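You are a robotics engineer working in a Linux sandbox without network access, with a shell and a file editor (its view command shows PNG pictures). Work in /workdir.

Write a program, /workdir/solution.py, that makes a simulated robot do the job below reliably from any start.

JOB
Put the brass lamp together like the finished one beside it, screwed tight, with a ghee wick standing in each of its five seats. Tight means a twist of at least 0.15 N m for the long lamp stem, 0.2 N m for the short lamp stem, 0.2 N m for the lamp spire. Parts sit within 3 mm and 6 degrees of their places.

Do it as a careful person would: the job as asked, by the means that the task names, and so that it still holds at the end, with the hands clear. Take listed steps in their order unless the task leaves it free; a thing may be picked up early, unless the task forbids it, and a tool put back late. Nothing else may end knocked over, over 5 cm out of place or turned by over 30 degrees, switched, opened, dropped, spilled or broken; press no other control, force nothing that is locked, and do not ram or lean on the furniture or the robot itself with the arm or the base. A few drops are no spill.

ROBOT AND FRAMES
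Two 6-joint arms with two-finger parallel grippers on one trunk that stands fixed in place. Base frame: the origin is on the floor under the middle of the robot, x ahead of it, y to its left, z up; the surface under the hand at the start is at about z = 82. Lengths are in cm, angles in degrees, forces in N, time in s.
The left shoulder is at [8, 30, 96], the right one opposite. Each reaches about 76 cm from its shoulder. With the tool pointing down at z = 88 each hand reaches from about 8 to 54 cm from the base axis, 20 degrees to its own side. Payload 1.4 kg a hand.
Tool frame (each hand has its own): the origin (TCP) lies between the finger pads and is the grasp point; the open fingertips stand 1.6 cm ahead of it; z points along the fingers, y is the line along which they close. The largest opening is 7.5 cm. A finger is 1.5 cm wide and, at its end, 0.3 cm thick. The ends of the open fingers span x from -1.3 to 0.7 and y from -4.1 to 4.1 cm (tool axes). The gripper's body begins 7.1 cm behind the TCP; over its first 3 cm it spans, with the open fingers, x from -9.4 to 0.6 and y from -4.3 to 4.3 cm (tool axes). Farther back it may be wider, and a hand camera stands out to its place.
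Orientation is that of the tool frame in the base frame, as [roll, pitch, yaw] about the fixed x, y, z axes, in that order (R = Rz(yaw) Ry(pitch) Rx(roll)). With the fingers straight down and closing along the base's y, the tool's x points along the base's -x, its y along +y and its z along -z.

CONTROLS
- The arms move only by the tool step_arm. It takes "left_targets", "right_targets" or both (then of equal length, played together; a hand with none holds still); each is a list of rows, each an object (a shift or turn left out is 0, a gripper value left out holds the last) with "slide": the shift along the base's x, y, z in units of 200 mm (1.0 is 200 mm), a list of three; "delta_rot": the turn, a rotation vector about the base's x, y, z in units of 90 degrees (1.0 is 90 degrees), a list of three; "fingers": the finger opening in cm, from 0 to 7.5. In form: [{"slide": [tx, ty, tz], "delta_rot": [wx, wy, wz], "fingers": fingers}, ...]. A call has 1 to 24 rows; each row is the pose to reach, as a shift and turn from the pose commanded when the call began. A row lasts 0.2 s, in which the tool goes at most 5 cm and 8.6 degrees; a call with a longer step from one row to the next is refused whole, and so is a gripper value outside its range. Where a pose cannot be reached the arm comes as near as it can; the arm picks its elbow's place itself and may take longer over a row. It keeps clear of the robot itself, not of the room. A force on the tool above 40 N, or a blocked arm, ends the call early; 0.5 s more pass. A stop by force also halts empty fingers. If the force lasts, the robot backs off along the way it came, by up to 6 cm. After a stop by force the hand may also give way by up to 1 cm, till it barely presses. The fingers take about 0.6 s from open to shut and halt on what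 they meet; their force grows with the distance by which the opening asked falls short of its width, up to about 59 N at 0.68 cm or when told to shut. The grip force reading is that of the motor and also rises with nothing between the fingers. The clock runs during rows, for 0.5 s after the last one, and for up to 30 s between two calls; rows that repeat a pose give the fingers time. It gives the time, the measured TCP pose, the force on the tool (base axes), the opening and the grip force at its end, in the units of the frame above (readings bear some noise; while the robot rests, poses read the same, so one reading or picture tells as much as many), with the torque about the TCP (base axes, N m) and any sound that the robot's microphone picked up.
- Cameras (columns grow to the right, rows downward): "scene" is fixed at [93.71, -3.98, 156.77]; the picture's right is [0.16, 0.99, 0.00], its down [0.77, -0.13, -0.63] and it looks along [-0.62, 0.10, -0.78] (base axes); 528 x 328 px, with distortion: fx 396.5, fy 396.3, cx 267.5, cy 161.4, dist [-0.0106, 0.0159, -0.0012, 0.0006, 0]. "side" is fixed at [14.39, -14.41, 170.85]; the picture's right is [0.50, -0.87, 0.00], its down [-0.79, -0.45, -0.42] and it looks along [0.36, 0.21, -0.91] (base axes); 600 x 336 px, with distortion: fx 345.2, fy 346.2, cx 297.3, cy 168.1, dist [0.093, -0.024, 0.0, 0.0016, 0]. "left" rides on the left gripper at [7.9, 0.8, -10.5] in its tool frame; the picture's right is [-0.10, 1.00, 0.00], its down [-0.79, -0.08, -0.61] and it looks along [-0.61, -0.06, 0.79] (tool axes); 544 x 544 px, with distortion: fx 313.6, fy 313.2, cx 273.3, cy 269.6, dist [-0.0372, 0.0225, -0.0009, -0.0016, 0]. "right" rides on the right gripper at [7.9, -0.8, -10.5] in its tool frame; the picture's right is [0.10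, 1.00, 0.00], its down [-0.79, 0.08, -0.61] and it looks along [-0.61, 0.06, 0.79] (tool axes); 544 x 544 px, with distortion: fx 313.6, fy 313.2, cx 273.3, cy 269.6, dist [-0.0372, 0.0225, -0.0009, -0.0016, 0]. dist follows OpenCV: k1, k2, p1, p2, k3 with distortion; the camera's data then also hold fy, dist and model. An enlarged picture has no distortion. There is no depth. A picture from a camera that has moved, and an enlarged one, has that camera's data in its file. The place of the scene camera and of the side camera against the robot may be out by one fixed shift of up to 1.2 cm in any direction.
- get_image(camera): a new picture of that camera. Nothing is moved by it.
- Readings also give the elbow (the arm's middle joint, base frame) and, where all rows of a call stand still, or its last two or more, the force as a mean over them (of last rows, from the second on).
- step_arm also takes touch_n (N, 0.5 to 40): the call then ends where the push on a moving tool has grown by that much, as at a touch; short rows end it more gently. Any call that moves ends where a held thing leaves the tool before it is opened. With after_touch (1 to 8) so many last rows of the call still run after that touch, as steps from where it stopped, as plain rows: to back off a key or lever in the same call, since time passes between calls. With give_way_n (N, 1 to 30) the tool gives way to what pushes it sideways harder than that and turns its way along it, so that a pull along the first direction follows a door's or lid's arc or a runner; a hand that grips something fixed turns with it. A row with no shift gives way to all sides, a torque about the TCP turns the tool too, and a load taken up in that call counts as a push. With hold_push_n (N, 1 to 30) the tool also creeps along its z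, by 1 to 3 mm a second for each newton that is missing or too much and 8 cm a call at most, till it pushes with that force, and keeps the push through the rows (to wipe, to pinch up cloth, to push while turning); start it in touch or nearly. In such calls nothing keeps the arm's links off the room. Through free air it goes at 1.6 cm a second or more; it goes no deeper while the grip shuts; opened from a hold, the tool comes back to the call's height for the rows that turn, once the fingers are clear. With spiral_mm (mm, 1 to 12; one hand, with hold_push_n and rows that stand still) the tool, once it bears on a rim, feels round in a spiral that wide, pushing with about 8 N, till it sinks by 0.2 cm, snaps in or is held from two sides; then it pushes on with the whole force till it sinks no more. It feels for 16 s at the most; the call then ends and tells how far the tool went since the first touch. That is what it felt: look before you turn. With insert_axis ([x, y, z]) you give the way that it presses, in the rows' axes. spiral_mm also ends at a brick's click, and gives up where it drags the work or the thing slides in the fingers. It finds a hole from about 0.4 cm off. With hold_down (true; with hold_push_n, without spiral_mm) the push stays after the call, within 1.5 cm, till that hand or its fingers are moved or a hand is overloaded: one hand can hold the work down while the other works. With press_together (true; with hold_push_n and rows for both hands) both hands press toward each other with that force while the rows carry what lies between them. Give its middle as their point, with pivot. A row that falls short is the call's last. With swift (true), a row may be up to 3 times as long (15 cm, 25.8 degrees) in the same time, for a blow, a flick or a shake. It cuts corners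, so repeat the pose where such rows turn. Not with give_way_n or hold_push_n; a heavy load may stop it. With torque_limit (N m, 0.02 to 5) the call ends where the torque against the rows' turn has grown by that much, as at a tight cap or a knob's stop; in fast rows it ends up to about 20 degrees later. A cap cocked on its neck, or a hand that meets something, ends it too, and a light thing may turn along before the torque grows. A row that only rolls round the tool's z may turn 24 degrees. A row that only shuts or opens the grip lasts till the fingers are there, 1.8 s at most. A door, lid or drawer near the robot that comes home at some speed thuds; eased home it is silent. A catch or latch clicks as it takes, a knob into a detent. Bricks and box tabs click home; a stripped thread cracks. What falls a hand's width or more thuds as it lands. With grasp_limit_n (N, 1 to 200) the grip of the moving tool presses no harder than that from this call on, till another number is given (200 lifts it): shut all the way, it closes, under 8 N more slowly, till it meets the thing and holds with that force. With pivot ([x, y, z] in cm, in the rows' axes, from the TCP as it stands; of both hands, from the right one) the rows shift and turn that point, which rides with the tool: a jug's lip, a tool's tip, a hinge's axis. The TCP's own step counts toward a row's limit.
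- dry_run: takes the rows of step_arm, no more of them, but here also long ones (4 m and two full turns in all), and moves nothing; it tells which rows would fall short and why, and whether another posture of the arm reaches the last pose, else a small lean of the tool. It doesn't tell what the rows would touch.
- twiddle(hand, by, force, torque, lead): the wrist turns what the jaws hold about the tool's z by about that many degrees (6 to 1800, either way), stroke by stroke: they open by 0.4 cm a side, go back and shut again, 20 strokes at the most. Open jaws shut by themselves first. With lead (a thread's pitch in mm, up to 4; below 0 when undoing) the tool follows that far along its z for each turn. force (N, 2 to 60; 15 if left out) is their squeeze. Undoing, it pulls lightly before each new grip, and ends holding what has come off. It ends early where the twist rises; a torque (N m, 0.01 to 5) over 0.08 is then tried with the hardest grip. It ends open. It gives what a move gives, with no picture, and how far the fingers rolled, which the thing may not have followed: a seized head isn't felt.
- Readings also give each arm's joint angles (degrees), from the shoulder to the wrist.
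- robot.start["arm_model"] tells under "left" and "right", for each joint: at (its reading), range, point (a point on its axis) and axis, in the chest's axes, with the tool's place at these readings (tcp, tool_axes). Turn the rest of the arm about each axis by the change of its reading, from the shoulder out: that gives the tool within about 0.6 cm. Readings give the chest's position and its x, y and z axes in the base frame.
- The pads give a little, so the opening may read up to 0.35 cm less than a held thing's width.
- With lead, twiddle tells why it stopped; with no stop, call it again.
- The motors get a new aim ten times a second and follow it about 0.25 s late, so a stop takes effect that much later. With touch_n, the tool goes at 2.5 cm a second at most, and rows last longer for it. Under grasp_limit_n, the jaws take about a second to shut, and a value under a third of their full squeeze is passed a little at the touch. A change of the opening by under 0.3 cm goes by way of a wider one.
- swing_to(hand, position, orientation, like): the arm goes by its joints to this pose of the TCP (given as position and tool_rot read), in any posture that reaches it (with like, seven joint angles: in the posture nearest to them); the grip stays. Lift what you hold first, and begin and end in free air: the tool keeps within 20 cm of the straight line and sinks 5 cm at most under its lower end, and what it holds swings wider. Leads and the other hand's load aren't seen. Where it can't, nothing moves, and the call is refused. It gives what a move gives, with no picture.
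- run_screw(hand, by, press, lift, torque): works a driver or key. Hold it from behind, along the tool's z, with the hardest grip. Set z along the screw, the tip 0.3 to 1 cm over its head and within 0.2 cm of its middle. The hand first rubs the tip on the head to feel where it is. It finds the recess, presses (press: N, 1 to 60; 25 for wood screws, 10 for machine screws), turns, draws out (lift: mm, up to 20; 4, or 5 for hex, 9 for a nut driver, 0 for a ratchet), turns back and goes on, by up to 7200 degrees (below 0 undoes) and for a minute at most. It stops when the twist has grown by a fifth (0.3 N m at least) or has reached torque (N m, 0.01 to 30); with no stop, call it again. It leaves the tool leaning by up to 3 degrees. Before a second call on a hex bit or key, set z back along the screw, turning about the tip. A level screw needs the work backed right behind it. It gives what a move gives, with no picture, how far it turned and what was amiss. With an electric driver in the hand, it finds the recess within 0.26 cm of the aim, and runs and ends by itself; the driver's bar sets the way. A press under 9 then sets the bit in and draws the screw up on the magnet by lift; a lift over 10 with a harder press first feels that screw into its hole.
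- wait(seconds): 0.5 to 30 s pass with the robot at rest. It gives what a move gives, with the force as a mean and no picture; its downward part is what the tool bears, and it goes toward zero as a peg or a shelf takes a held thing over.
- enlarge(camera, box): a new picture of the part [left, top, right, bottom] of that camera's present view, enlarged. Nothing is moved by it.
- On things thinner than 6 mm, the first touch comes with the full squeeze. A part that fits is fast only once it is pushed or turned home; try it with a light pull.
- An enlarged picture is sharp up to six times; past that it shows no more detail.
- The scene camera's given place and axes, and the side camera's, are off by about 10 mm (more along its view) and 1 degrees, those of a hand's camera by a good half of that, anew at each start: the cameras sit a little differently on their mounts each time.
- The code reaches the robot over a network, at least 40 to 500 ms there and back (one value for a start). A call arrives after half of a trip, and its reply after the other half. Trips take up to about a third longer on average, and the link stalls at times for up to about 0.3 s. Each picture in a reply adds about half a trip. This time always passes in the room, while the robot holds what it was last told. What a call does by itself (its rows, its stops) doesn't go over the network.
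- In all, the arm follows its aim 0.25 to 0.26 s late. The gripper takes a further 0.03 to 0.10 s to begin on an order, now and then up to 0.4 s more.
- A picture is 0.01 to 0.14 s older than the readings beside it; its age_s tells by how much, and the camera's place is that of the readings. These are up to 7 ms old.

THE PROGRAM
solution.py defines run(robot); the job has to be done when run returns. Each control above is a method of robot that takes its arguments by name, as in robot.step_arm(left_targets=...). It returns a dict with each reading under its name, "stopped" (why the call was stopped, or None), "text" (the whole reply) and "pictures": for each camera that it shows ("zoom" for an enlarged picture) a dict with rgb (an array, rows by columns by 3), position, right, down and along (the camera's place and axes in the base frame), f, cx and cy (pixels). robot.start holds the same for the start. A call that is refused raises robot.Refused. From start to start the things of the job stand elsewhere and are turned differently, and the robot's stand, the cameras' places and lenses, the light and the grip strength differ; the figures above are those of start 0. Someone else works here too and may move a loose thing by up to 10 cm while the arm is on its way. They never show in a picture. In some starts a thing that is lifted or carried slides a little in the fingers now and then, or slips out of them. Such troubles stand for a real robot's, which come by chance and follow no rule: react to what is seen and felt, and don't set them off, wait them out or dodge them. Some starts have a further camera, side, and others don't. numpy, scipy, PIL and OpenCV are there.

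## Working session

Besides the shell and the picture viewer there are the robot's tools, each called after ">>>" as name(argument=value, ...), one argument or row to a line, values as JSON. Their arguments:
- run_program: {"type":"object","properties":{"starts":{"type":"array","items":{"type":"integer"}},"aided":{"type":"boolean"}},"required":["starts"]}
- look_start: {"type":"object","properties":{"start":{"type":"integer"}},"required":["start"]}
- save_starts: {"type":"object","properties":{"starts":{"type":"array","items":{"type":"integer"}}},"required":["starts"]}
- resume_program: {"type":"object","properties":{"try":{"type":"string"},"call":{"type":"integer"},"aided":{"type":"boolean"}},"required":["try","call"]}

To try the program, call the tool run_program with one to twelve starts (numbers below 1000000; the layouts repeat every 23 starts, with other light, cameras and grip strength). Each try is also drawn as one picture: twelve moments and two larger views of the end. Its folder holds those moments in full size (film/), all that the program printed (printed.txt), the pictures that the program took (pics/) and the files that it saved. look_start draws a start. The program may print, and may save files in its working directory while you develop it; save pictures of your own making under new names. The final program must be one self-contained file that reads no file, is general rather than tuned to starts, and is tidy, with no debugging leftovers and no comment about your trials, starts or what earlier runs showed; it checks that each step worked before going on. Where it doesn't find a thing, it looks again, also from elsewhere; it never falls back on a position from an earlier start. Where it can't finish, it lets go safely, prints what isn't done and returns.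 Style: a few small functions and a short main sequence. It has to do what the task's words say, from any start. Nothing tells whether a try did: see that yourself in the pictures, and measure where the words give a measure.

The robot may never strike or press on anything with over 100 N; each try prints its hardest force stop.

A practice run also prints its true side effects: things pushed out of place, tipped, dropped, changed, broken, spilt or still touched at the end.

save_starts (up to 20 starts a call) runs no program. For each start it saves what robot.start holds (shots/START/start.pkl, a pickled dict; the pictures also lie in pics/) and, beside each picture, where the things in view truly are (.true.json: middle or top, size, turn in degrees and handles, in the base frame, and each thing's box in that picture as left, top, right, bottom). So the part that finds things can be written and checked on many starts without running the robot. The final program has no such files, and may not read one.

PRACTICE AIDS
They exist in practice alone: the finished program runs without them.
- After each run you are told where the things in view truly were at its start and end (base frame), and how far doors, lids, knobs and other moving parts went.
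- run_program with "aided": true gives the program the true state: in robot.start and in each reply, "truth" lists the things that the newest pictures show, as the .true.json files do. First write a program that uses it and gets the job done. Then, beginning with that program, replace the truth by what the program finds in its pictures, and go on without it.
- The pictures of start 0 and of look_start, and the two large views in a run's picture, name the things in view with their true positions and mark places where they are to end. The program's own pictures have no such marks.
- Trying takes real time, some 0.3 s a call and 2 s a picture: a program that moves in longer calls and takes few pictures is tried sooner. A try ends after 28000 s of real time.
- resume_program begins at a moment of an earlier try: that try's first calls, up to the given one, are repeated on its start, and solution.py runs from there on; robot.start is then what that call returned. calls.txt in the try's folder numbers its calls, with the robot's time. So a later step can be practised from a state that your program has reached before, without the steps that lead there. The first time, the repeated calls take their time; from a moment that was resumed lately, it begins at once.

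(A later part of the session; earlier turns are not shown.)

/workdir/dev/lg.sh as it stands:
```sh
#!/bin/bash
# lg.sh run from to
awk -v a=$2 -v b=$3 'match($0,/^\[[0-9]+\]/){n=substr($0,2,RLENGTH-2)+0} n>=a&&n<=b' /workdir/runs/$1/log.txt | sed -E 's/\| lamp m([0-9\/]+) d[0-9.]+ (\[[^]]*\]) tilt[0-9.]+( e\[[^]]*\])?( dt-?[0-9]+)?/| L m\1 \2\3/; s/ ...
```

>>> run_program(
  starts=[92,93,94,100,103,106,107,110],
  aided=true,
)

```text
start 92: the program ran to its end; ended at 1153 s after 614 calls; force stops 0; side effects: nl foot on the floor; nl knop on the floor; nl dish on the floor; nl wick0 on the floor; picture: runs/021_start92/film.png
truly, at the start (base frame, cm): lamp foot middle [54.4, 23.5, 84.2], turned 71.0 degrees; lamp collar middle [52.5, -14.0, 83.6], turned -90.0 degrees; oil dish middle [55.9, -2.2, 84.2], turned -70.0 degrees; ghee wick middle [39.0, 11.6, 83.6], turned -46.0 degrees; ghee wick middle [39.7, 1.7, 84.5], turned -69.0 degrees; ghee wick middle [42.4, -3.1, 84.5], turned 118.0 degrees; ghee wick middle [42.6, -11.3, 84.5], turned 125.0 degrees; ghee wick middle [39.0, -18.2, 84.5], turned -35.0 degrees; long lamp stem middle [60.1, -17.9, 87.7], turned 178.0 degrees; short lamp stem middle [39.0, 21.5, 86.3], turned 31.0 degrees; lamp spire middle [34.6, 1.9, 85.5], turned -158.0 degrees; finished brass lamp middle [53.3, 43.1, 95.1], turned -101.0 degrees; onion middle [53.0, -53.0, 85.9], turned -90.0 degrees; lamp board middle [51.5, -6.0, 82.4], turned -90.0 degrees; ginger root middle [46.0, -59.0, 83.4], turned -10.0 degrees; garlic bulb middle [56.0, -60.0, 84.6], turned -50.0 degrees
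truly, at the end (base frame, cm): lamp foot middle [11.4, 42.6, 5.7], turned 83.0 degrees; lamp collar middle [2.8, 43.6, 6.3], turned -92.0 degrees; oil dish middle [-4.3, 44.6, 6.2], turned -102.0 degrees; ghee wick middle [25.8, 7.4, 0.8], turned -69.0 degrees; ghee wick middle [39.7, 1.7, 84.5], turned -69.0 degrees; ghee wick middle [42.4, -3.1, 84.5], turned 118.0 degrees; ghee wick middle [42.6, -11.3, 84.5], turned 125.0 degrees; ghee wick middle [39.0, -18.2, 84.5], turned -35.0 degrees; long lamp stem middle [5.6, 43.2, 6.1], turned -97.0 degrees; short lamp stem middle [-2.3, 44.0, 6.6], turned 82.0 degrees; lamp spire middle [-9.3, 44.7, 7.1], turned 75.0 degrees; finished brass lamp middle [53.3, 43.1, 95.1], turned -101.0 degrees; lamp board middle [51.5, -6.0, 82.4], turned -90.0 degrees; onion middle [53.0, -53.0, 85.9], turned -90.0 degrees; ginger root middle [46.0, -59.0, 83.4], turned -10.0 degrees
truly, parts that move: right burner knob turns from 0 (shut) to 180 (open) degrees: 0 at the start, 0 to 0 on the way, 0 at the end; lighter button slides from 0 (shut) to 14 (open) mm: -0 at the start, -0 to -0 on the way, -0 at the end; left store cupboard door turns from 0 (shut) to 108 (open) degrees: 0 at the start, 0 to 0 on the way, 0 at the end; left burner knob turns from 0 (shut) to 180 (open) degrees: 0 at the start, 0 to 0 on the way, 0 at the end; right store cupboard door turns from 0 (shut) to 108 (open) degrees: 0 at the start, 0 to 0 on the way, 0 at the end; right pot cupboard door turns from 0 (shut) to 108 (open) degrees: 0 at the start, 0 to 0 on the way, 0 at the end
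511 Trouble: the lamp is not where it was expected
[529] TEXT ['heard: thud']
[531] TEXT ['heard: thud, thud']
546 Trouble: the lamp was not found
581 Trouble: the lamp was not found
614 Trouble: the lamp was not found

start 93: the program ran to its end; ended at 785 s after 339 calls; force stops 0; side effects: nl high on the floor; picture: runs/021_start93/film.png
truly, at the start (base frame, cm): lamp foot middle [43.1, 27.1, 84.2], turned 31.0 degrees; lamp collar middle [42.5, -9.0, 83.6], turned -90.0 degrees; oil dish middle [45.9, 2.8, 84.2], turned -70.0 degrees; ghee wick middle [31.6, 8.0, 84.5], turned -125.0 degrees; ghee wick middle [30.0, 4.0, 84.5], turned -90.0 degrees; ghee wick middle [24.4, -0.9, 82.8], turned -70.0 degrees; ghee wick middle [32.2, -7.2, 84.5], turned -117.0 degrees; ghee wick middle [42.9, -17.5, 83.6], turned -73.0 degrees; long lamp stem middle [51.5, -9.8, 87.7], turned -90.0 degrees; short lamp stem middle [23.8, 6.2, 86.3], turned -31.0 degrees; lamp spire middle [29.2, 16.9, 85.5], turned 87.0 degrees; onion middle [43.0, -48.0, 85.9], turned -90.0 degrees; finished brass lamp middle [41.7, 50.0, 95.1], turned -65.0 degrees; ginger root middle [36.0, -54.0, 83.4], turned -10.0 degrees; milk pan middle [65.0, -29.0, 86.9], turned -110.0 degrees; lamp board middle [41.5, -1.0, 82.4], turned -90.0 degrees
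truly, at the end (base frame, cm): lamp foot middle [44.9, 26.3, 84.2], turned -105.0 degrees; lamp collar middle [45.0, 26.4, 93.0], turned -16.0 degrees; oil dish middle [45.9, 2.8, 84.2], turned -70.0 degrees; ghee wick middle [31.6, 8.0, 84.5], turned -125.0 degrees; ghee wick middle [30.0, 4.0, 84.5], turned -90.0 degrees; ghee wick middle [24.4, -0.9, 82.8], turned -70.0 degrees; ghee wick middle [32.2, -7.2, 84.5], turned -117.0 degrees; ghee wick middle [42.9, -17.5, 83.6], turned -73.0 degrees; long lamp stem middle [44.9, 26.3, 90.1], turned 170.0 degrees; short lamp stem middle [-4.6, 27.8, 1.7], turned 13.0 degrees; lamp spire middle [29.2, 16.9, 85.5], turned 87.0 degrees; finished brass lamp middle [41.7, 50.0, 95.1], turned -65.0 degrees; onion middle [43.0, -48.0, 85.9], turned -90.0 degrees; lamp board middle [41.5, -1.0, 82.4], turned -90.0 degrees; ginger root middle [36.0, -54.0, 83.4], turned -10.0 degrees; milk pan middle [65.0, -29.0, 86.9], turned -110.0 degrees
truly, parts that move: right burner knob turns from 0 (shut) to 180 (open) degrees: 0 at the start, 0 to 0 on the way, 0 at the end; left burner knob turns from 0 (shut) to 180 (open) degrees: 0 at the start, 0 to 0 on the way, 0 at the end; lighter button slides from 0 (shut) to 14 (open) mm: -0 at the start, -0 to -0 on the way, -0 at the end; left store cupboard door turns from 0 (shut) to 108 (open) degrees: 0 at the start, 0 to 0 on the way, 0 at the end
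[236] TEXT ['heard: thud, thud']
[237] TEXT ['heard: thud']
238 Trouble: the short stem is not where it was expected
273 Trouble: the short stem was not found
306 Trouble: the short stem was not found
339 Trouble: the short stem was not found

start 94: the program ran to its end; ended at 709 s after 349 calls; force stops 0; side effects: none; picture: runs/021_start94/film.png
truly, at the start (base frame, cm): lamp foot middle [35.3, 20.4, 84.2], turned -75.0 degrees; lamp collar middle [50.1, -13.1, 83.6], turned -92.0 degrees; oil dish middle [53.8, -1.4, 84.2], turned -72.0 degrees; ghee wick middle [38.2, 5.3, 84.5], turned -92.0 degrees; ghee wick middle [38.0, 0.3, 84.5], turned -92.0 degrees; ghee wick middle [37.9, -4.7, 84.5], turned -92.0 degrees; ghee wick middle [38.7, -10.8, 84.5], turned -68.0 degrees; ghee wick middle [52.1, -24.5, 83.6], turned 167.0 degrees; long lamp stem middle [43.2, -17.1, 87.7], turned -105.0 degrees; short lamp stem middle [43.8, -5.4, 87.2], turned -92.0 degrees; lamp spire middle [44.1, 3.1, 86.4], turned -92.0 degrees; finished brass lamp middle [44.2, 44.6, 95.1], turned -117.0 degrees; onion middle [48.0, -53.0, 85.9], turned -90.0 degrees; lamp board middle [49.4, -5.1, 82.4], turned -92.0 degrees; ginger root middle [41.0, -59.0, 83.4], turned -10.0 degrees; milk pan middle [70.0, -34.0, 86.9], turned -110.0 degrees
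truly, at the end (base frame, cm): lamp foot middle [37.9, 19.5, 84.2], turned 130.0 degrees; lamp collar middle [38.0, 19.5, 93.0], turned -120.0 degrees; oil dish middle [53.8, -1.4, 84.2], turned -72.0 degrees; ghee wick middle [38.2, 5.3, 84.5], turned -92.0 degrees; ghee wick middle [38.0, 0.3, 84.5], turned -92.0 degrees; ghee wick middle [36.7, -5.7, 84.5], turned -84.0 degrees; ghee wick middle [38.7, -10.8, 84.5], turned -69.0 degrees; ghee wick middle [52.1, -24.5, 83.6], turned 167.0 degrees; long lamp stem middle [37.9, 19.5, 90.1], turned 135.0 degrees; short lamp stem middle [33.9, -3.1, 83.8], turned -87.0 degrees; lamp spire middle [44.1, 3.1, 86.4], turned -92.0 degrees; finished brass lamp middle [44.2, 44.6, 95.1], turned -117.0 degrees; lamp board middle [49.4, -5.0, 82.4], turned -92.0 degrees; onion middle [48.0, -53.0, 85.9], turned -90.0 degrees; ginger root middle [41.0, -59.0, 83.4], turned -10.0 degrees
truly, parts that move: right burner knob turns from 0 (shut) to 180 (open) degrees: 0 at the start, 0 to 0 on the way, 0 at the end; right store cupboard door turns from 0 (shut) to 108 (open) degrees: 0 at the start, 0 to 0 on the way, 0 at the end; left burner knob turns from 0 (shut) to 180 (open) degrees: 0 at the start, 0 to 0 on the way, 0 at the end; lighter button slides from 0 (shut) to 14 (open) mm: -0 at the start, -0 to -0 on the way, -0 at the end
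[184] STOPPED stopped in row 4 (right hand): the held thing left the tool; the commanded pose is now the measured one
185 Trouble: the right arm was stopped: stopped in row 4 (right hand): the held thing left the tool; the commanded pose is now the measured one
[278] STOPPED stopped in row 10 (left hand): the held thing left the tool; the commanded pose is now the measured one
279 Trouble: the left arm was stopped: stopped in row 10 (left hand): the held thing left the tool; the commanded pose is now the measured one
318 Trouble: the short stem was not found
349 Trouble: the short stem was not found

start 100: the program ran to its end; ended at 1552 s after 873 calls; force stops 0; side effects: none; picture: runs/021_start100/film.png
truly, at the start (base frame, cm): lamp foot middle [51.3, 17.0, 84.2], turned -113.0 degrees; lamp collar middle [52.5, -19.0, 83.6], turned -90.0 degrees; oil dish middle [55.9, -7.2, 84.2], turned -70.0 degrees; ghee wick middle [38.5, 17.5, 83.6], turned -9.0 degrees; ghee wick middle [42.9, -0.9, 84.5], turned -1.0 degrees; ghee wick middle [34.1, -9.1, 83.6], turned 7.0 degrees; ghee wick middle [41.8, -14.8, 84.5], turned 174.0 degrees; ghee wick middle [45.1, -31.2, 83.6], turned 179.0 degrees; long lamp stem middle [61.5, -19.8, 87.7], turned -90.0 degrees; short lamp stem middle [46.0, -11.5, 87.2], turned -90.0 degrees; lamp spire middle [35.9, -1.0, 85.5], turned 6.0 degrees; finished brass lamp middle [50.6, 40.9, 95.1], turned -120.0 degrees; lamp board middle [51.5, -11.0, 82.4], turned -90.0 degrees; onion middle [53.0, -58.0, 85.9], turned -90.0 degrees; ginger root middle [46.0, -64.0, 83.4], turned -10.0 degrees; left burner knob middle [76.6, 32.0, 87.3], turned to 0.0 degrees (shut 0.0, open 180.0)
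truly, at the end (base frame, cm): lamp foot middle [53.5, 16.6, 84.2], turned 147.0 degrees; lamp collar middle [53.5, 16.6, 93.0], turned 0.0 degrees; oil dish middle [53.9, 17.2, 99.8], turned 152.0 degrees; ghee wick middle [58.1, 15.7, 100.8], turned -73.0 degrees; ghee wick middle [49.4, 14.6, 100.8], turned 57.0 degrees; ghee wick middle [55.7, 20.7, 100.8], turned 34.0 degrees; ghee wick middle [50.3, 20.0, 100.8], turned 177.0 degrees; ghee wick middle [54.2, 12.0, 100.8], turned -104.0 degrees; long lamp stem middle [53.5, 16.6, 90.1], turned -133.0 degrees; short lamp stem middle [53.5, 16.6, 98.0], turned -52.0 degrees; lamp spire middle [53.5, 16.6, 104.6], turned 162.0 degrees; finished brass lamp middle [50.6, 40.9, 95.1], turned -120.0 degrees; lamp board middle [51.5, -11.0, 82.4], turned -90.0 degrees
truly, parts that move: left burner knob turns from 0 (shut) to 180 (open) degrees: 0 at the start, 0 to 0 on the way, 0 at the end; right burner knob turns from 0 (shut) to 180 (open) degrees: 0 at the start, 0 to 0 on the way, 0 at the end; left store cupboard door turns from 0 (shut) to 108 (open) degrees: 0 at the start, 0 to 0 on the way, 0 at the end; lighter button slides from 0 (shut) to 14 (open) mm: -0 at the start, -0 to -0 on the way, -0 at the end; right pot cupboard door turns from 0 (shut) to 108 (open) degrees: 0 at the start, 0 to 0 on the way, 0 at the end; right store cupboard door turns from 0 (shut) to 108 (open) degrees: 0 at the start, 0 to 0 on the way, 0 at the end
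[453] STOPPED stopped in row 1 (left hand): the held thing left the tool; the commanded pose is now the measured one
454 Trouble: the left arm was stopped: stopped in row 1 (left hand): the held thing left the tool; the commanded pose is now the measured one
The lamp is put together and its wicks are set.

start 103: the program ran to its end; ended at 2176 s after 1219 calls; force stops 0; side effects: none; picture: runs/021_start103/film.png
truly, at the start (base frame, cm): lamp foot middle [56.4, 14.1, 84.2], turned 176.0 degrees; lamp collar middle [52.5, -19.0, 83.6], turned -90.0 degrees; oil dish middle [55.9, -7.2, 84.2], turned -70.0 degrees; ghee wick middle [40.5, 17.4, 83.6], turned -153.0 degrees; ghee wick middle [43.0, 1.3, 84.5], turned -76.0 degrees; ghee wick middle [43.1, -9.6, 84.5], turned -9.0 degrees; ghee wick middle [33.7, -16.6, 83.6], turned 76.0 degrees; ghee wick middle [40.0, -21.0, 84.5], turned -90.0 degrees; long lamp stem middle [61.5, -19.8, 87.7], turned -90.0 degrees; short lamp stem middle [46.1, 21.0, 86.3], turned 175.0 degrees; lamp spire middle [46.2, 14.2, 85.5], turned 72.0 degrees; lamp board middle [51.5, -11.0, 82.4], turned -90.0 degrees; finished brass lamp middle [53.9, 33.3, 95.1], turned -92.0 degrees; onion middle [53.0, -58.0, 85.9], turned -90.0 degrees; ginger root middle [46.0, -64.0, 83.4], turned -10.0 degrees; milk pan middle [75.0, -39.0, 86.9], turned -110.0 degrees
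truly, at the end (base frame, cm): lamp foot middle [57.0, 13.7, 84.2], turned 165.0 degrees; lamp collar middle [57.0, 13.7, 93.0], turned -15.0 degrees; oil dish middle [57.3, 14.3, 99.8], turned 148.0 degrees; ghee wick middle [52.9, 11.9, 100.8], turned -125.0 degrees; ghee wick middle [54.1, 17.2, 100.8], turned -78.0 degrees; ghee wick middle [57.4, 9.0, 100.8], turned 57.0 degrees; ghee wick middle [61.6, 12.5, 100.8], turned 41.0 degrees; ghee wick middle [59.4, 17.6, 100.8], turned -63.0 degrees; long lamp stem middle [57.0, 13.7, 90.1], turned -50.0 degrees; short lamp stem middle [57.0, 13.7, 98.0], turned -168.0 degrees; lamp spire middle [57.0, 13.7, 104.6], turned -85.0 degrees; finished brass lamp middle [53.9, 33.3, 95.1], turned -92.0 degrees; lamp board middle [51.5, -11.0, 82.4], turned -90.0 degrees; onion middle [53.0, -58.0, 85.9], turned -90.0 degrees
truly, parts that move: right burner knob turns from 0 (shut) to 180 (open) degrees: 0 at the start, 0 to 0 on the way, 0 at the end; left store cupboard door turns from 0 (shut) to 108 (open) degrees: 0 at the start, 0 to 0 on the way, 0 at the end; right store cupboard door turns from 0 (shut) to 108 (open) degrees: 0 at the start, 0 to 0 on the way, 0 at the end; lighter button slides from 0 (shut) to 14 (open) mm: -0 at the start, -0 to -0 on the way, -0 at the end; left burner knob turns from 0 (shut) to 180 (open) degrees: 0 at the start, 0 to 0 on the way, 0 at the end; right pot cupboard door turns from 0 (shut) to 108 (open) degrees: 0 at the start, 0 to 0 on the way, 0 at the end
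1093 Trouble: the wick has moved
The lamp is put together and its wicks are set.

start 106: the program ran to its end; ended at 1530 s after 868 calls; force stops 0; side effects: none; picture: runs/021_start106/film.png
truly, at the start (base frame, cm): lamp foot middle [46.4, 16.7, 84.2], turned -87.0 degrees; lamp collar middle [53.9, -14.8, 83.6], turned -3.0 degrees; oil dish middle [63.6, 2.5, 84.2], turned -97.0 degrees; ghee wick middle [42.7, 5.4, 84.5], turned 71.0 degrees; ghee wick middle [41.0, -0.4, 83.6], turned -159.0 degrees; ghee wick middle [44.0, -4.7, 84.5], turned 100.0 degrees; ghee wick middle [40.4, -9.1, 83.6], turned -13.0 degrees; ghee wick middle [47.0, -25.7, 83.6], turned -50.0 degrees; long lamp stem middle [48.2, 3.4, 87.7], turned -128.0 degrees; short lamp stem middle [60.7, 17.4, 86.3], turned -6.0 degrees; lamp spire middle [60.5, -10.2, 86.4], turned 89.0 degrees; finished brass lamp middle [58.9, 35.7, 95.1], turned -115.0 degrees; onion middle [58.0, -53.0, 85.9], turned -90.0 degrees; lamp board middle [56.5, -6.0, 82.4], turned -90.0 degrees; ginger root middle [51.0, -59.0, 83.4], turned -10.0 degrees; garlic bulb middle [61.0, -60.0, 84.6], turned -50.0 degrees
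truly, at the end (base frame, cm): lamp foot middle [49.7, 18.9, 84.2], turned -153.0 degrees; lamp collar middle [49.7, 18.9, 93.0], turned 7.0 degrees; oil dish middle [49.9, 18.2, 99.8], turned 12.0 degrees; ghee wick middle [45.8, 16.6, 100.8], turned 131.0 degrees; ghee wick middle [54.3, 18.3, 100.8], turned 71.0 degrees; ghee wick middle [51.7, 23.1, 100.8], turned 98.0 degrees; ghee wick middle [46.3, 22.0, 100.8], turned -5.0 degrees; ghee wick middle [50.7, 14.4, 100.8], turned 20.0 degrees; long lamp stem middle [49.7, 18.9, 90.1], turned -180.0 degrees; short lamp stem middle [49.7, 18.9, 98.0], turned -53.0 degrees; lamp spire middle [49.7, 18.9, 104.6], turned -153.0 degrees; finished brass lamp middle [58.9, 35.7, 95.1], turned -115.0 degrees; lamp board middle [56.5, -6.0, 82.4], turned -90.0 degrees; onion middle [58.0, -53.0, 85.9], turned -90.0 degrees
truly, parts that move: right burner knob turns from 0 (shut) to 180 (open) degrees: 0 at the start, 0 to 0 on the way, 0 at the end; lighter button slides from 0 (shut) to 14 (open) mm: -0 at the start, -0 to -0 on the way, -0 at the end; left burner knob turns from 0 (shut) to 180 (open) degrees: 0 at the start, 0 to 0 on the way, 0 at the end; left store cupboard door turns from 0 (shut) to 108 (open) degrees: 0 at the start, 0 to 0 on the way, 0 at the end; right store cupboard door turns from 0 (shut) to 108 (open) degrees: 0 at the start, 0 to 0 on the way, 0 at the end
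640 Trouble: the wick has moved
The lamp is put together and its wicks are set.

start 107: the program ran to its end; ended at 2014 s after 1196 calls; force stops 0; side effects: none; picture: runs/021_start107/film.png
truly, at the start (base frame, cm): lamp foot middle [57.4, 21.3, 84.2], turned -131.0 degrees; lamp collar middle [52.5, -14.0, 83.6], turned -90.0 degrees; oil dish middle [54.5, 0.5, 84.2], turned -75.0 degrees; ghee wick middle [36.2, 8.9, 83.6], turned -176.0 degrees; ghee wick middle [40.0, -1.0, 84.5], turned -90.0 degrees; ghee wick middle [40.0, -6.0, 84.5], turned -90.0 degrees; ghee wick middle [38.1, -10.1, 84.5], turned -141.0 degrees; ghee wick middle [43.9, -23.2, 83.6], turned -108.0 degrees; long lamp stem middle [61.5, -14.8, 87.7], turned -90.0 degrees; short lamp stem middle [45.3, 19.7, 86.3], turned -86.0 degrees; lamp spire middle [34.5, 1.7, 85.5], turned 53.0 degrees; finished brass lamp middle [48.9, 42.0, 95.1], turned -88.0 degrees; onion middle [53.0, -53.0, 85.9], turned -90.0 degrees; lamp board middle [51.5, -6.0, 82.4], turned -90.0 degrees; ginger root middle [46.0, -59.0, 83.4], turned -10.0 degrees; garlic bulb middle [56.0, -60.0, 84.6], turned -50.0 degrees
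truly, at the end (base frame, cm): lamp foot middle [57.2, 23.2, 84.2], turned -148.0 degrees; lamp collar middle [57.2, 23.1, 93.0], turned -15.0 degrees; oil dish middle [57.9, 23.2, 99.8], turned 91.0 degrees; ghee wick middle [61.7, 23.2, 100.8], turned 97.0 degrees; ghee wick middle [53.5, 20.3, 100.8], turned -16.0 degrees; ghee wick middle [58.6, 27.8, 100.8], turned -36.0 degrees; ghee wick middle [53.5, 25.8, 100.8], turned -130.0 degrees; ghee wick middle [58.7, 18.8, 100.8], turned 172.0 degrees; long lamp stem middle [57.2, 23.2, 90.1], turned -62.0 degrees; short lamp stem middle [57.2, 23.2, 98.0], turned -71.0 degrees; lamp spire middle [57.2, 23.2, 104.6], turned -153.0 degrees; finished brass lamp middle [48.9, 42.0, 95.1], turned -88.0 degrees; lamp board middle [51.5, -6.0, 82.4], turned -90.0 degrees; onion middle [53.0, -53.0, 85.9], turned -90.0 degrees; ginger root middle [46.0, -59.0, 83.4], turned -10.0 degrees
truly, parts that move: right burner knob turns from 0 (shut) to 180 (open) degrees: 0 at the start, 0 to 0 on the way, 0 at the end; right store cupboard door turns from 0 (shut) to 108 (open) degrees: 0 at the start, 0 to 0 on the way, 0 at the end; lighter button slides from 0 (shut) to 14 (open) mm: -0 at the start, -0 to -0 on the way, -0 at the end; left burner knob turns from 0 (shut) to 180 (open) degrees: 0 at the start, 0 to 0 on the way, 0 at the end; left store cupboard door turns from 0 (shut) to 108 (open) degrees: 0 at the start, 0 to 0 on the way, 0 at the end
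701 Trouble: the wick is not where it was expected
851 Trouble: the wick does not sit in its place
1007 Trouble: the fingers did not close on the wick
The lamp is put together and its wicks are set.

start 110: the program ran to its end; ended at 1487 s after 873 calls; force stops 0; side effects: none; picture: runs/021_start110/film.png
truly, at the start (base frame, cm): lamp foot middle [54.4, 22.2, 84.2], turned 95.0 degrees; lamp collar middle [48.6, -12.9, 83.6], turned -94.0 degrees; oil dish middle [52.8, -1.4, 84.2], turned -74.0 degrees; ghee wick middle [32.3, 6.6, 83.6], turned 122.0 degrees; ghee wick middle [30.3, -3.7, 83.6], turned 21.0 degrees; ghee wick middle [36.7, -4.1, 84.5], turned -94.0 degrees; ghee wick middle [29.3, -8.3, 83.6], turned 53.0 degrees; ghee wick middle [40.8, -23.1, 83.6], turned -34.0 degrees; long lamp stem middle [54.4, -17.6, 87.7], turned -177.0 degrees; short lamp stem middle [32.9, 22.7, 86.3], turned 165.0 degrees; lamp spire middle [41.0, -14.0, 86.4], turned -158.0 degrees; finished brass lamp middle [54.1, 40.4, 95.1], turned -76.0 degrees; onion middle [48.0, -53.0, 85.9], turned -90.0 degrees; lamp board middle [48.2, -4.9, 82.4], turned -94.0 degrees; ginger root middle [41.0, -59.0, 83.4], turned -10.0 degrees; garlic bulb middle [51.0, -60.0, 84.6], turned -50.0 degrees
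truly, at the end (base frame, cm): lamp foot middle [56.0, 22.7, 84.2], turned -158.0 degrees; lamp collar middle [56.0, 22.7, 93.0], turned 98.0 degrees; oil dish middle [56.2, 23.2, 99.8], turned 154.0 degrees; ghee wick middle [57.9, 26.9, 100.8], turned 149.0 degrees; ghee wick middle [52.5, 25.8, 100.8], turned 39.0 degrees; ghee wick middle [56.7, 18.1, 100.8], turned -33.0 degrees; ghee wick middle [60.6, 22.0, 100.8], turned -73.0 degrees; ghee wick middle [52.0, 20.4, 100.8], turned 36.0 degrees; long lamp stem middle [56.0, 22.7, 90.1], turned -43.0 degrees; short lamp stem middle [56.0, 22.7, 98.0], turned -61.0 degrees; lamp spire middle [56.0, 22.7, 104.6], turned 99.0 degrees; finished brass lamp middle [54.1, 40.4, 95.1], turned -76.0 degrees; lamp board middle [48.2, -4.9, 82.4], turned -94.0 degrees; onion middle [48.0, -53.0, 85.9], turned -90.0 degrees; ginger root middle [41.0, -59.0, 83.4], turned -10.0 degrees
truly, parts that move: right burner knob turns from 0 (shut) to 180 (open) degrees: 0 at the start, 0 to 0 on the way, 0 at the end; lighter button slides from 0 (shut) to 14 (open) mm: -0 at the start, -0 to -0 on the way, -0 at the end; left burner knob turns from 0 (shut) to 180 (open) degrees: 0 at the start, 0 to 0 on the way, 0 at the end; left store cupboard door turns from 0 (shut) to 108 (open) degrees: 0 at the start, 0 to 0 on the way, 0 at the end; right store cupboard door turns from 0 (shut) to 108 (open) degrees: 0 at the start, 0 to 0 on the way, 0 at the end
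The lamp is put together and its wicks are set.
```

```bash
cd /workdir/dev; ./lg.sh 021_start92 470 546 230; echo; ./lg.sh 021_start93 200 245 230
```

```text
[475] l| spire m86/62/89 d0.14 [ 55.2 24.47 103. ] tilt0.5 e[0.98 1.86 0.1 ] dt0 | L m78/72/69 [55.19 24.43 82. ] e[0.99 1.83 0. ] hold[-0.11 -0.01 0.15]
[484] l| spire m83/65/87 d0.07 [ 55.13 24.39 102.65] tilt0.3 e[0.95 1.89 0.05] dt-1 | L m78/71/69 [55.18 24.43 82. ] e[0.98 1.83 0. ] hold[-0.1 -0.02 0.15]
[488] l| spire m86/62/88 d0.15 [ 55.15 24.5 101.75] tilt0.2 e[0.94 1.91 0.05] dt0 | L m78/72/71 [55.19 24.44 82. ] e[0.99 1.84 0. ] hold[-0.1 -0.02 0.15]
[491] STATE screw t896 cpu226 real1674
[491] screw_tight 
[493] l| spire m75 d0.13 [ 55.17 24.51 101.74] tilt0.6 e[1.01 1.9 0.04] dt1
[495] l| spire m90 d0.05 [ 55.12 24.51 101.72] tilt2.4 e[1.07 1.87 0.02] dt2
[497] l| spire m93 d0.10 [ 55.04 24.54 101.77] tilt2.7 e[1. 1.9 0.07] dt3
[501] l| spire m84 d0.16 [ 55.15 24.43 101.82] tilt1.4 e[1.03 1.87 0.12] dt1 | L m63 [55.3 24.42 82. ] e[1.1 1.82 0. ]
[506] -> grip w2.93 f59.0 at[-0.04 -0.21 0.12]
[509] -> stroke -0.05 spire [([56.5, 23.8, 105.2], 101.0, 0, 101.7)] | foot [([56.5, 23.8, 84.2], -125.0, 0, 82.0)]
[511] l| spire m42 d0.86 [ 58.02 24.64 101.96] tilt3.0 e[1.34 0.83 0.26] dt3 | L m14 [57.7 23.96 82. ] e[1.2 0.16 0. ]
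[511] TROUBLE the lamp is not where it was expected ['attempt', 'assemble', 'mount', 'screw_tight', 'stroke', 'look', 'look']
[511] free_hand left
[517] free_hand right
[517] survey 
[546] TROUBLE the lamp was not found ['attempt', 'assemble', 'survey', 'lamp', 'any']
[546] free_hand left

[202] l| colla m94/80/94 d0.03 [44.94 25.95 94.25] tilt1.4 e[ 0.06 -0.34 0. ] dt-1 | L m77/69/86 [44.92 25.94 82. ] e[ 0.02 -0.36 0. ] hold[-0.24 -0.01 1.01]
[206] l| colla m94/76/88 d0.14 [44.94 26.01 92.22] tilt0.1 e[ 0.04 -0.39 -0.03] dt0 | L m75/64/83 [44.92 25.93 82. ] e[ 0.02 -0.37 0. ] hold[-0.24 -0.01 1. ]
[212] l| L m60/71/80 [44.92 25.92 82. ] e[ 0.02 -0.38 0. ]
[212] STATE mount t479 cpu137 real916
[212] mount short stem
[212] STATE move t479 cpu138 real917
[212] carry_out short stem left take[ 1.6 -50.73 36. 36. ] leave[ 1.6 -4.4 36. 36. ] to [44.92 25.92 94.34] tilt0
[214] l| short m84 d0.06 [23.93 5.55 82.04] tilt0.0 e[ 0.13 -0.65 0.04] dt0
[216] l| short m84 d0.05 [23.92 5.59 82.07] tilt0.0 e[ 0.12 -0.61 0.07] dt0
[218] l| short m90 d0.04 [23.89 5.61 82.08] tilt0.0 e[ 0.09 -0.59 0.08] dt0
[222] -> grip w3.46 f51.6 at[-0.09 0.01 0.29]
[223] -> pick_up w0.54 short[-0.2 -0.14 0.01 1.69 0.45 -0.12] sag[-0. -0.4 -0.48 -1.08 -0.06 -0.01] [24.57 4.69 85.08] e[ 0.95 -1.65 3.08] dt3
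[223] STATE fit t504 cpu140 real949
[223] fit_on [ 0. 0. 12.34] 0.56
[227] l| short m81/96/82 d4.23 [41.13 25.63 93.45] tilt16.3 e[ 0.03 -0.44 0.08] dt0 | L m64/68/83 [44.94 25.96 82. ] e[ 0.04 -0.34 0. ] hold[ 3.28 -0.15 1.34]
[229] put_down 
[231] l| short m81 d1.30 [21.77 8.02 82.53] tilt18.1 e[ 0.1 -0.54 0.11] dt0 hold[ 3.54 -0.03 0.8 ]
[233] l| short m82 d0.58 [21.57 8.27 82.96] tilt16.9 e[ 0.11 -0.55 0.08] dt-0 hold[ 3.4 -0.02 1. ]
[238] l| short m16 d1.27 [20.35 8.03 82. ] tilt0.0 e[ 24.95 -19.77 84.6 ] dt-85
[238] TROUBLE the short stem is not where it was expected ['attempt', 'assemble', 'mount', 'bring', 'carry_out', 'put_down', 'look', 'look']
[238] free_hand left
[240] free_hand right
[240] survey 
```

```bash
cd /workdir/dev; ./lg.sh 021_start94 165 349 230
```

```text
[166] -> stroke 0.53 long stem [([37.9, 19.5, 90.1], 135.0, 0, 85.2)] | foot [([37.9, 19.5, 84.2], 130.0, 0, 82.0)]
[171] l| L m71/80/67 [38.33 19.17 82. ] e[ 0.43 -0.33 0. ]
[171] STATE mount t366 cpu105 real723
[171] mount collar
[171] STATE move t366 cpu109 real728
[171] carry_out collar right take[ 1.57 30.76 36. 36. ] leave[ 1.6 20.8 36. 36. ] to [ 48.52 -15.26 82.9 ] tilt0
[175] r| colla m96 d0.06 [ 51.34 -13.33 82.93] tilt0.0 e[ 1.24 -0.23 0.08] dt0
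[177] r| colla m90 d0.05 [ 51.3 -13.36 82.95] tilt0.0 e[ 1.2 -0.26 0.1 ] dt0
[179] r| colla m89 d0.05 [ 51.32 -13.38 83. ] tilt0.0 e[ 1.22 -0.28 0.15] dt0
[182] -> grip w5.29 f51.2 at[0.18 0.1 0.96]
[183] -> pick_up w5.29 short[ 0.17 -0.93 -0.8 0.46 -0.22 0.09] sag[ 0. -0.64 -0.48 -1.12 0.16 0.01] [ 51.35 -13.46 84.97] e[ 1.25 -0.26 0.22] dt0
[183] put_down 
[185] TROUBLE the right arm was stopped: stopped in row 4 (right hand): the held thing left the tool; the commanded pose is now the measured one ['attempt', 'assemble', 'mount', 'bring', 'carry_out', 'put_down', 'travel', 'follow'
[185] free_hand left
[185] free_hand right
[191] survey 
[224] -> survey 11 views lost [] done 1 
 dish m61 [55.53 -1.32 82.9 ] tilt0 e[ 1.07 -0.13 -0. ] dt0 
 lamp m75 [38.53 19.13 82. ] tilt0 e[ 0.63 -0.37 0. ] dt0 
 finis m69 [44.89 44.15 82. ] tilt0 e[ 0.06 -0.13 -0. ] dt0 
 short m82 [44.94 -5.72 82.9 ] tilt0 e[ 1.14 -0.32 0. ] dt0 
 spire m86 [45.08 2.81 82.9 ] tilt0 e[ 0.98 -0.29 0. ] dt0 
 wick m85 [ 53.58 -24.72 82. ] tilt0 e[ 1.48 -0.22 0.01] dt0 
 colla m85 [ 48.62 -15.29 82.9 ] tilt0 e[ 1.32 -0.29 0.05] dt0 
 wick m73 [39.08 4.9 82.9 ] tilt0 e[ 0.88 -0.4 0.01] dt0 
 wick m68 [39.01 -0.13 82.9 ] tilt0 e[ 1.01 -0.43 0.01] dt0 
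 wick m67 [38.94 -5.13 82.9 ] tilt0 e[ 1.04 -0.43 0.01] dt0 
 wick m64 [ 39.88 -11.25 82.9 ] tilt0 e[ 1.18 -0.45 0.01] dt0
[224] STATE mount t462 cpu163 real909
[224] mount collar
[224] STATE move t462 cpu164 real910
[224] carry_out collar left take[ 1.27 -0.43 48. 48. ] leave[ 1.55 -15.98 48. 48. ] to [38.53 19.13 92.22] tilt0
[226] l| colla m96 d0.18 [ 48.46 -15.29 82.99] tilt0.0 e[ 1.16 -0.29 0.14] dt0
[228] l| colla m99 d0.02 [ 48.46 -15.31 82.97] tilt0.0 e[ 1.16 -0.31 0.12] dt0
[230] l| colla m98 d0.05 [ 48.41 -15.33 82.96] tilt0.0 e[ 1.11 -0.33 0.11] dt0
[233] -> grip w5.18 f51.5 at[-0.15 -0.05 0.88]
[234] -> pick_up w5.18 short[ 0.04 -1.67 0.3 -0.59 0.24 0.12] sag[-0. -0.83 -0.49 -0.97 0.63 -0.01] [ 48.25 -15.32 84.9 ] e[ 1.16 -0.42 0.15] dt-1
[234] STATE fit t508 cpu166 real963
[234] fit_on [ 0. 0. 10.22] 2.68
[238] l| colla m84/96/83 d0.53 [38.84 19.17 96.83] tilt0.5 e[ 0.55 -0.43 -0.02] dt-0 | L m92/82/57 [38.5 19.11 82. ] e[ 0.6 -0.39 0. ] hold[-0.26 0.01 0.88]
[246] l| colla m85/99/86 d0.13 [38.53 19.21 95.24] tilt0.3 e[ 0.53 -0.39 -0.01] dt0 | L m85/81/54 [38.5 19.1 82. ] e[ 0.6 -0.4 0. ] hold[-0.26 0. 0.89]
[250] l| colla m85/99/91 d0.03 [38.52 19.12 95.29] tilt0.1 e[ 0.52 -0.38 -0.06] dt0 | L m87/81/60 [38.51 19.1 82. ] e[ 0.61 -0.4 0. ] hold[-0.25 0.01 0.88]
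[254] l| colla m80/96/90 d0.08 [38.46 19.16 94.05] tilt2.4 e[ 0.6 -0.35 0. ] dt-1 | L m80/78/56 [38.5 19.11 82. ] e[ 0.6 -0.39 0. ] hold[-0.24 0. 0.88]
[258] l| colla m85/94/84 d0.09 [38.59 19.1 92.22] tilt0.5 e[ 0.59 -0.4 -0.03] dt1 | L m76/78/55 [38.5 19.1 82. ] e[ 0.6 -0.4 0. ] hold[-0.3 0.01 0.93]
[264] l| L m89/76/65 [38.54 19.09 82. ] e[ 0.64 -0.41 0. ]
[264] STATE mount t541 cpu179 real1039
[264] mount short stem
[264] STATE move t541 cpu180 real1040
[264] carry_out short stem left take[ 1.55 -22.95 36. 36. ] leave[ 1.6 -16.04 36. 36. ] to [38.54 19.09 94.34] tilt0
[266] l| short m94 d0.11 [44.91 -5.68 82.99] tilt0.0 e[ 1.11 -0.28 0.09] dt0
[268] l| short m91 d0.06 [44.86 -5.65 83.03] tilt0.0 e[ 1.06 -0.25 0.13] dt0
[270] l| short m85 d0.06 [44.82 -5.63 83.02] tilt0.0 e[ 1.02 -0.23 0.12] dt0
[276] -> grip w3.45 f52.3 at[-0.06 -0.01 0.3 ]
[277] -> pick_up w3.45 short[ 0.14 -0.94 -1. 0.6 -0.1 0.17] sag[-0. -0.71 -0.49 -0.98 0.15 -0.02] [44.81 -5.59 85.24] e[ 0.99 -0.28 0.24] dt0
[277] STATE fit t562 cpu183 real1072
[277] fit_on [ 0. 0. 12.34] 0.56
[279] TROUBLE the left arm was stopped: stopped in row 10 (left hand): the held thing left the tool; the commanded pose is now the measured one ['attempt', 'assemble', 'mount', 'bring', 'carry_out', 'fit_on', 'travel', 'follow', '
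[279] free_hand left
[285] free_hand right
[285] survey 
[318] -> survey 11 views lost ['short stem'] done 2 
 dish m58 [55.52 -1.33 82.9 ] tilt0 e[ 1.05 -0.14 -0. ] dt0 
 lamp m73 [38.53 19.1 82. ] tilt0 e[ 0.63 -0.4 0. ] dt0 
 finis m66 [44.85 44.12 82. ] tilt0 e[ 0.02 -0.16 -0. ] dt0 
 spire m83 [45.07 2.81 82.9 ] tilt0 e[ 0.97 -0.29 0. ] dt0 
 wick m83 [ 53.6 -24.71 82. ] tilt0 e[ 1.5 -0.21 0.01] dt0 
 wick m73 [39.06 4.89 82.9 ] tilt0 e[ 0.86 -0.41 0.01] dt0 
 wick m60 [ 39.86 -11.24 82.9 ] tilt0 e[ 1.16 -0.44 0.01] dt0 
 wick m56 [37.77 -6.23 82.9 ] tilt0 e[ 1.07 -0.53 0.01] dt0 
 wick m55 [38.99 -0.12 82.9 ] tilt0 e[ 0.99 -0.42 0.01] dt0
[318] TROUBLE the short stem was not found ['attempt', 'assemble']
[318] free_hand left
[318] free_hand right
[318] survey 
[349] -> survey 10 views lost ['short stem'] done 2 
 dish m60 [55.53 -1.33 82.9 ] tilt0 e[ 1.06 -0.14 -0. ] dt0 
 lamp m73 [38.53 19.11 82. ] tilt0 e[ 0.63 -0.39 0. ] dt0 
 finis m65 [44.83 44.13 82. ] tilt0 e[ 0.01 -0.15 -0. ] dt0 
 spire m86 [45.08 2.81 82.9 ] tilt0 e[ 0.98 -0.29 0. ] dt0 
 wick m88 [ 53.6 -24.76 82. ] tilt0 e[ 1.5 -0.26 0.01] dt0 
 wick m73 [39.07 4.89 82.9 ] tilt0 e[ 0.87 -0.41 0.01] dt0 
 wick m63 [39.02 -0.12 82.9 ] tilt0 e[ 1.02 -0.42 0.01] dt0 
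 wick m63 [37.85 -6.21 82.9 ] tilt0 e[ 1.15 -0.51 0.01] dt0 
 wick m63 [ 39.9 -11.25 82.9 ] tilt0 e[ 1.2 -0.45 0.01] dt0
[349] TROUBLE the short stem was not found ['attempt', 'assemble']
[349] END t709 cpu297 real1382
```

```bash
cd /workdir/dev; cat tc.py; python3 tc.py 021_start92 500 532 foot,spire | cut -c1-260; echo; python3 tc.py 021_start93 218 238 "short stem" | cut -c1-260;  echo; python3 tc.py 021_start94 274 290 "short stem" | cut -c1-260; python3 tc.py 021_start100 448 460 "spire,dish" | cut -c1-260
```

```text
# tc.py run a b kind [minz]: calls with truth
import sys,pickle
run,a,b=sys.argv[1],int(sys.argv[2]),int(sys.argv[3]); kinds=sys.argv[4].split(','); zmin=float(sys.argv[5]) if len(sys.argv)>5 else 0
f=open(f'/workdir/runs/{run}/rec.pkl','rb')
for i in range(b+1):
    try: n,k,r=pickle.load(f)
    except EOFError: break
    if i<a or n!='step_arm': continue
    h='left' if 'left_targets' in k else 'right'; rows=k[h+'_targets']
    print(i,h[0],len(rows),rows[0].get('fingers',''),'to',[round(20*x,1) for x in rows[-1]['slide']],r[h+'_position'],'w',r[h+'_width'],r[h+'_grasp_force'],'F',r[h+'_contact_force'],'M',r[h+'_moment'][2],*[f"{t['centre']}t{t['tilt']}" for t in r.get('truth') or [] if any(x in t['name'] for x in kinds) and t['centre'][2]>zmin],'STOP' if r['stopped'] else '')
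500 l 9  to [0.2, -0.6, -0.9] [54.34, 21.59, 105.25] w 5.3 0.0 F [-10.7, 4.9, -7.5] M -0.12 [54.2, 22.6, 84.2]t0 [54.2, 22.6, 105.2]t0 
502 l 2  to [0.3, 0.1, 2.3] [55.26, 21.46, 108.15] w 5.3 0.0 F [-10.2, 4.3, -6.3] M 0.04 [54.2, 22.6, 84.2]t0 [54.2, 22.6, 105.2]t0 
503 l 1  to [-0.3, 0.2, -1.8] [55.06, 21.61, 106.53] w 5.3 0.1 F [2.3, -0.7, 1.7] M 0.02 [54.2, 22.6, 84.2]t0 [54.2, 22.6, 105.2]t0 
504 l 1  to [-0.3, 0.0, 1.0] [54.8, 21.63, 106.0] w 5.3 0.0 F [-2.0, 1.1, -2.8] M 0.02 [54.2, 22.6, 84.2]t0 [54.2, 22.6, 105.2]t0 
505 l 1  to [0.1, -0.1, 0.6] [54.81, 21.58, 106.62] w 5.3 0.2 F [11.0, -5.0, 4.9] M 0.04 [54.2, 22.6, 84.2]t0 [54.2, 22.6, 105.2]t0 
506 l 4 0.22 to [0.0, 0.0, 0.0] [54.55, 21.84, 106.53] w 2.93 59.0 F [6.1, -3.3, 3.7] M -0.03 [54.2, 22.6, 84.2]t1 [54.4, 22.5, 105.2]t1 
507 l 22  to [-0.6, 0.7, -5.1] [56.64, 21.81, 107.71] w 2.91 59.2 F [-16.9, -1.2, -1.4] M -0.05 [54.9, 23.0, 84.6]t4 [56.1, 21.8, 105.5]t5 
508 l 2  to [3.1, -0.8, 5.7] [56.97, 23.36, 106.47] w 2.91 59.6 F [2.1, 1.4, -0.3] M 0.1 [56.5, 23.8, 84.3]t1 [56.7, 23.5, 105.2]t1 
509 l 1 4.91 to [0.0, 0.0, 0.0] [56.48, 22.56, 106.88] w 4.9 0.1 F [-9.0, -1.0, -6.3] M 0.06 [56.5, 23.8, 84.2]t0 [56.5, 23.8, 105.2]t0 
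510 l 19  to [-2.1, 0.0, -9.0] [58.33, 21.77, 105.12] w 4.86 0.0 F [-4.3, 3.1, 7.8] M -0.16 [56.5, 23.8, 84.2]t0 [56.5, 23.8, 105.2]t0 
512 l 3  to [3.8, -0.1, 6.4] [58.97, 22.31, 103.57] w 4.93 2.4 F [1.8, 1.3, -1.5] M -0.05 [56.6, 23.8, 84.3]t1 [57.0, 23.5, 105.3]t2 
513 l 1 6.93 to [0.0, 0.0, 0.0] [58.96, 22.09, 103.64] w 6.94 0.1 F [3.3, 0.6, -1.9] M -0.02 [56.5, 23.8, 84.2]t0 [56.5, 23.8, 105.2]t0 
514 l 12  to [-4.6, -2.8, 0.0] [57.47, 18.01, 104.17] w 6.94 0.0 F [7.9, -1.0, -1.5] M 0.0 [56.5, 23.8, 84.2]t0 [56.5, 23.8, 105.2]t0 
515 l 24 7.5 to [-24.9, 3.0, 9.2] [57.56, 17.56, 104.89] w 7.51 0.0 F [0.1, 0.9, -0.4] M -0.01 [56.5, 23.8, 84.2]t0 [56.5, 23.8, 105.2]t0 
516 l 4 7.5 to [-0.7, 4.5, -8.9] [54.31, 23.45, 98.59] w 7.5 0.1 F [6.6, -4.2, 6.8] M -0.02 [56.5, 23.8, 84.2]t0 [56.5, 23.8, 105.2]t0 
517 l 18  to [26.1, -3.0, -6.9] [58.7, 23.42, 103.61] w 7.49 0.1 F [-12.7, -1.5, 13.7] M 0.31 [56.5, 23.8, 84.2]t0 [56.5, 23.9, 105.2]t0 
527 l 24 7.5 to [-26.1, 3.0, 6.9] [60.59, 24.81, 102.06] w 7.5 0.1 F [-14.1, 5.1, 5.3] M 0.03 [56.7, 23.6, 84.4]t2 [57.2, 24.0, 105.3]t2 
528 l 20  to [32.4, -1.7, -3.4] [60.68, 24.8, 102.11] w 7.5 0.5 F [-2.3, -0.9, 11.2] M -0.04 [56.7, 23.6, 84.4]t2 [57.2, 24.0, 105.3]t2 
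529 l 18 7.5 to [-33.6, -14.6, -0.0] [27.14, 2.77, 99.75] w 7.52 1.2 F [1.2, -6.5, 15.9] M -0.14 [31.7, 11.6, 85.8]t19 [30.2, 4.8, 105.5]t20 
531 l 11 7.5 to [4.1, 12.0, 1.4] [26.94, 22.72, 95.54] w 7.5 0.1 F [3.2, -4.7, 3.0] M 0.01 [11.4, 42.6, 5.7]t86 [-9.3, 44.7, 7.1]t86 

219 l 1  to [0.3, -0.4, -1.3] [23.88, 7.15, 86.47] w 5.8 0.0 F [-0.5, -2.7, 3.4] M 0.09 
220 l 1  to [0.3, -0.1, 0.6] [23.96, 7.22, 86.42] w 5.8 0.0 F [0.3, -1.3, -1.6] M 0.0 
221 l 1  to [0.1, -0.3, 0.4] [23.97, 7.15, 86.56] w 5.8 0.0 F [0.2, -0.5, -2.9] M -0.01 
222 l 4 0.22 to [0.0, 0.0, 0.0] [23.97, 7.14, 86.57] w 3.46 51.6 F [0.6, -0.5, 0.4] M -0.06 
223 l 3  to [0.4, -0.5, 2.8] [24.58, 6.41, 89.51] w 0.54 21.4 F [-0.2, -2.1, 0.3] M -0.04 
224 l 18  to [21.1, 20.4, 11.5] [44.63, 26.43, 100.28] w 0.59 22.0 F [-5.2, -1.7, -5.9] M 0.01 
228 l 2  to [-0.5, -0.4, 1.1] [44.76, 26.39, 101.62] w 0.58 21.1 F [-3.6, 0.3, -4.5] M -0.01 
229 l 4 0.22 to [0.0, 0.0, 0.0] [44.77, 26.39, 101.63] w 0.58 21.4 F [-2.6, 0.3, -3.7] M -0.01 
230 l 18  to [-20.9, -19.6, -13.8] [24.56, 6.53, 89.39] w 0.58 20.6 F [1.6, -2.1, 5.2] M -0.06 
232 l 4  to [0.2, -0.6, 2.4] [24.16, 6.95, 89.94] w 0.58 21.4 F [-2.5, 2.3, -5.7] M 0.07 
234 l 3  to [-0.3, 0.4, -1.9] [24.17, 6.74, 89.43] w 0.58 21.5 F [-1.9, 0.2, 3.6] M 0.0 
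235 l 1  to [-0.1, 0.2, 0.2] [24.16, 6.75, 89.44] w 0.58 21.5 F [0.5, -0.3, 0.7] M 0.02 
236 l 1 2.7800000000000002 to [0.0, 0.0, 0.0] [24.17, 6.76, 89.44] w 2.73 0.1 F [-0.9, -0.7, 0.9] M -0.01 
237 l 14  to [-2.7, 3.9, 12.0] [21.52, 10.73, 100.99] w 2.73 0.1 F [0.1, -0.2, -2.5] M 0.0 

274 l 1  to [0.0, -0.2, 0.2] [43.82, -4.7, 87.38] w 5.77 0.0 F [-0.3, -0.8, -2.3] M 0.03 
275 l 1  to [0.0, 0.2, -0.0] [43.89, -4.7, 87.61] w 5.77 0.0 F [2.3, -3.9, -0.8] M -0.01 
276 l 4 0.22 to [0.0, 0.0, 0.0] [43.89, -4.7, 87.61] w 3.45 52.3 F [1.6, -1.7, 0.1] M -0.06 
277 l 4  to [0.5, -0.6, 3.8] [43.88, -4.65, 89.83] w 3.45 52.2 F [-1.7, 0.9, -6.1] M 0.03 
278 l 17  to [-6.1, 25.0, 9.8] [38.42, 1.01, 101.77] w 0.16 0.0 F [-2.4, 3.6, -2.9] M -0.05 STOP
279 l 4 0.22 to [0.0, 0.0, 0.0] [38.4, 0.98, 101.78] w 0.16 0.1 F [-2.9, 3.8, -2.0] M -0.04 
280 l 4 0.22 to [0.0, 0.0, 0.0] [38.41, 0.97, 101.78] w 0.16 0.0 F [-3.2, 3.6, -2.2] M 0.01 
281 l 1  to [-0.0, -0.0, 0.0] [38.41, 0.97, 101.79] w 0.16 0.1 F [-2.0, 2.9, -2.5] M -0.05 
282 l 1 2.3600000000000003 to [0.0, 0.0, 0.0] [38.37, 0.9, 101.81] w 2.38 0.1 F [-3.0, 3.5, -2.8] M -0.04 
283 l 11  to [-3.7, 1.7, 10.4] [34.72, 2.52, 112.16] w 2.38 0.0 F [-3.1, 3.4, -5.5] M -0.07 
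284 l 14 7.5 to [-8.9, 22.8, -8.3] [26.19, 25.38, 103.92] w 7.48 0.0 F [2.1, 0.0, 1.8] M 0.09 
285 l 1  to [0.4, -0.1, 0.0] [26.32, 25.12, 103.96] w 7.48 0.0 F [-0.1, 2.9, 0.8] M -0.04 
449 l 1  to [0.9, -0.8, -0.6] [35.69, -1.05, 84.67] w 5.22 0.0 F [-5.3, 4.0, 1.0] M 0.09 [52.5, 16.2, 99.8]t0 [35.9, -1.0, 85.5]t0 
450 l 1  to [-0.0, 0.1, 0.7] [35.87, -1.18, 84.88] w 5.22 0.0 F [2.1, -3.1, -0.8] M 0.01 [52.5, 16.2, 99.8]t0 [35.9, -1.0, 85.5]t0 
451 l 4 0.22 to [0.0, 0.0, 0.0] [35.9, -1.22, 84.92] w 2.96 51.3 F [0.8, -2.2, 0.3] M 0.02 [52.5, 16.2, 99.8]t0 [35.9, -1.1, 85.5]t0 
452 l 4  to [0.6, -0.7, 3.5] [36.55, -1.96, 88.4] w 0.22 0.6 F [1.7, -1.7, -1.6] M -0.05 [52.5, 16.2, 99.8]t0 [35.3, -1.3, 85.7]t10 
453 l 17  to [17.0, 18.5, 18.6] [36.63, -2.06, 88.42] w 0.22 0.6 F [0.2, 1.0, 0.3] M 0.0 [52.5, 16.2, 99.8]t0 [35.4, -1.4, 85.6]t8 STOP
454 l 4 0.22 to [0.0, 0.0, 0.0] [36.64, -2.06, 88.43] w 0.22 0.4 F [0.4, 0.5, -0.4] M 0.01 [52.5, 16.2, 99.8]t0 [35.4, -1.4, 85.6]t8 
455 l 4 0.22 to [0.0, 0.0, 0.0] [36.64, -2.06, 88.43] w 0.22 0.3 F [1.0, 0.4, 0.0] M -0.01 [52.5, 16.2, 99.8]t0 [35.4, -1.4, 85.6]t8 
456 l 1  to [0.0, 0.0, 0.0] [36.64, -2.06, 88.43] w 0.22 0.2 F [0.2, 0.0, -0.3] M -0.01 [52.5, 16.2, 99.8]t0 [35.4, -1.4, 85.6]t8 
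457 l 1 2.4200000000000004 to [0.0, 0.0, 0.0] [36.64, -2.0, 88.4] w 2.43 0.0 F [-0.5, 1.1, -0.3] M 0.05 [52.5, 16.2, 99.8]t0 [36.0, -1.4, 85.5]t0 
458 l 12  to [-4.7, 1.9, 10.6] [31.9, 0.02, 98.21] w 2.43 0.0 F [1.1, 1.7, -3.5] M -0.1 [52.5, 16.2, 99.8]t0 [36.0, -1.4, 85.5]t0 
459 l 14 7.5 to [-5.9, 26.5, 4.7] [26.26, 26.47, 103.76] w 7.5 0.1 F [1.1, -1.2, 0.6] M 0.05 [52.5, 16.2, 99.8]t0 [36.0, -1.4, 85.5]t0 
460 l 1  to [0.2, 0.1, 0.0] [26.22, 26.48, 103.75] w 7.5 0.0 F [-1.4, 0.8, -0.4] M -0.03 [52.5, 16.2, 99.8]t0 [36.0, -1.4, 85.5]t0 
```

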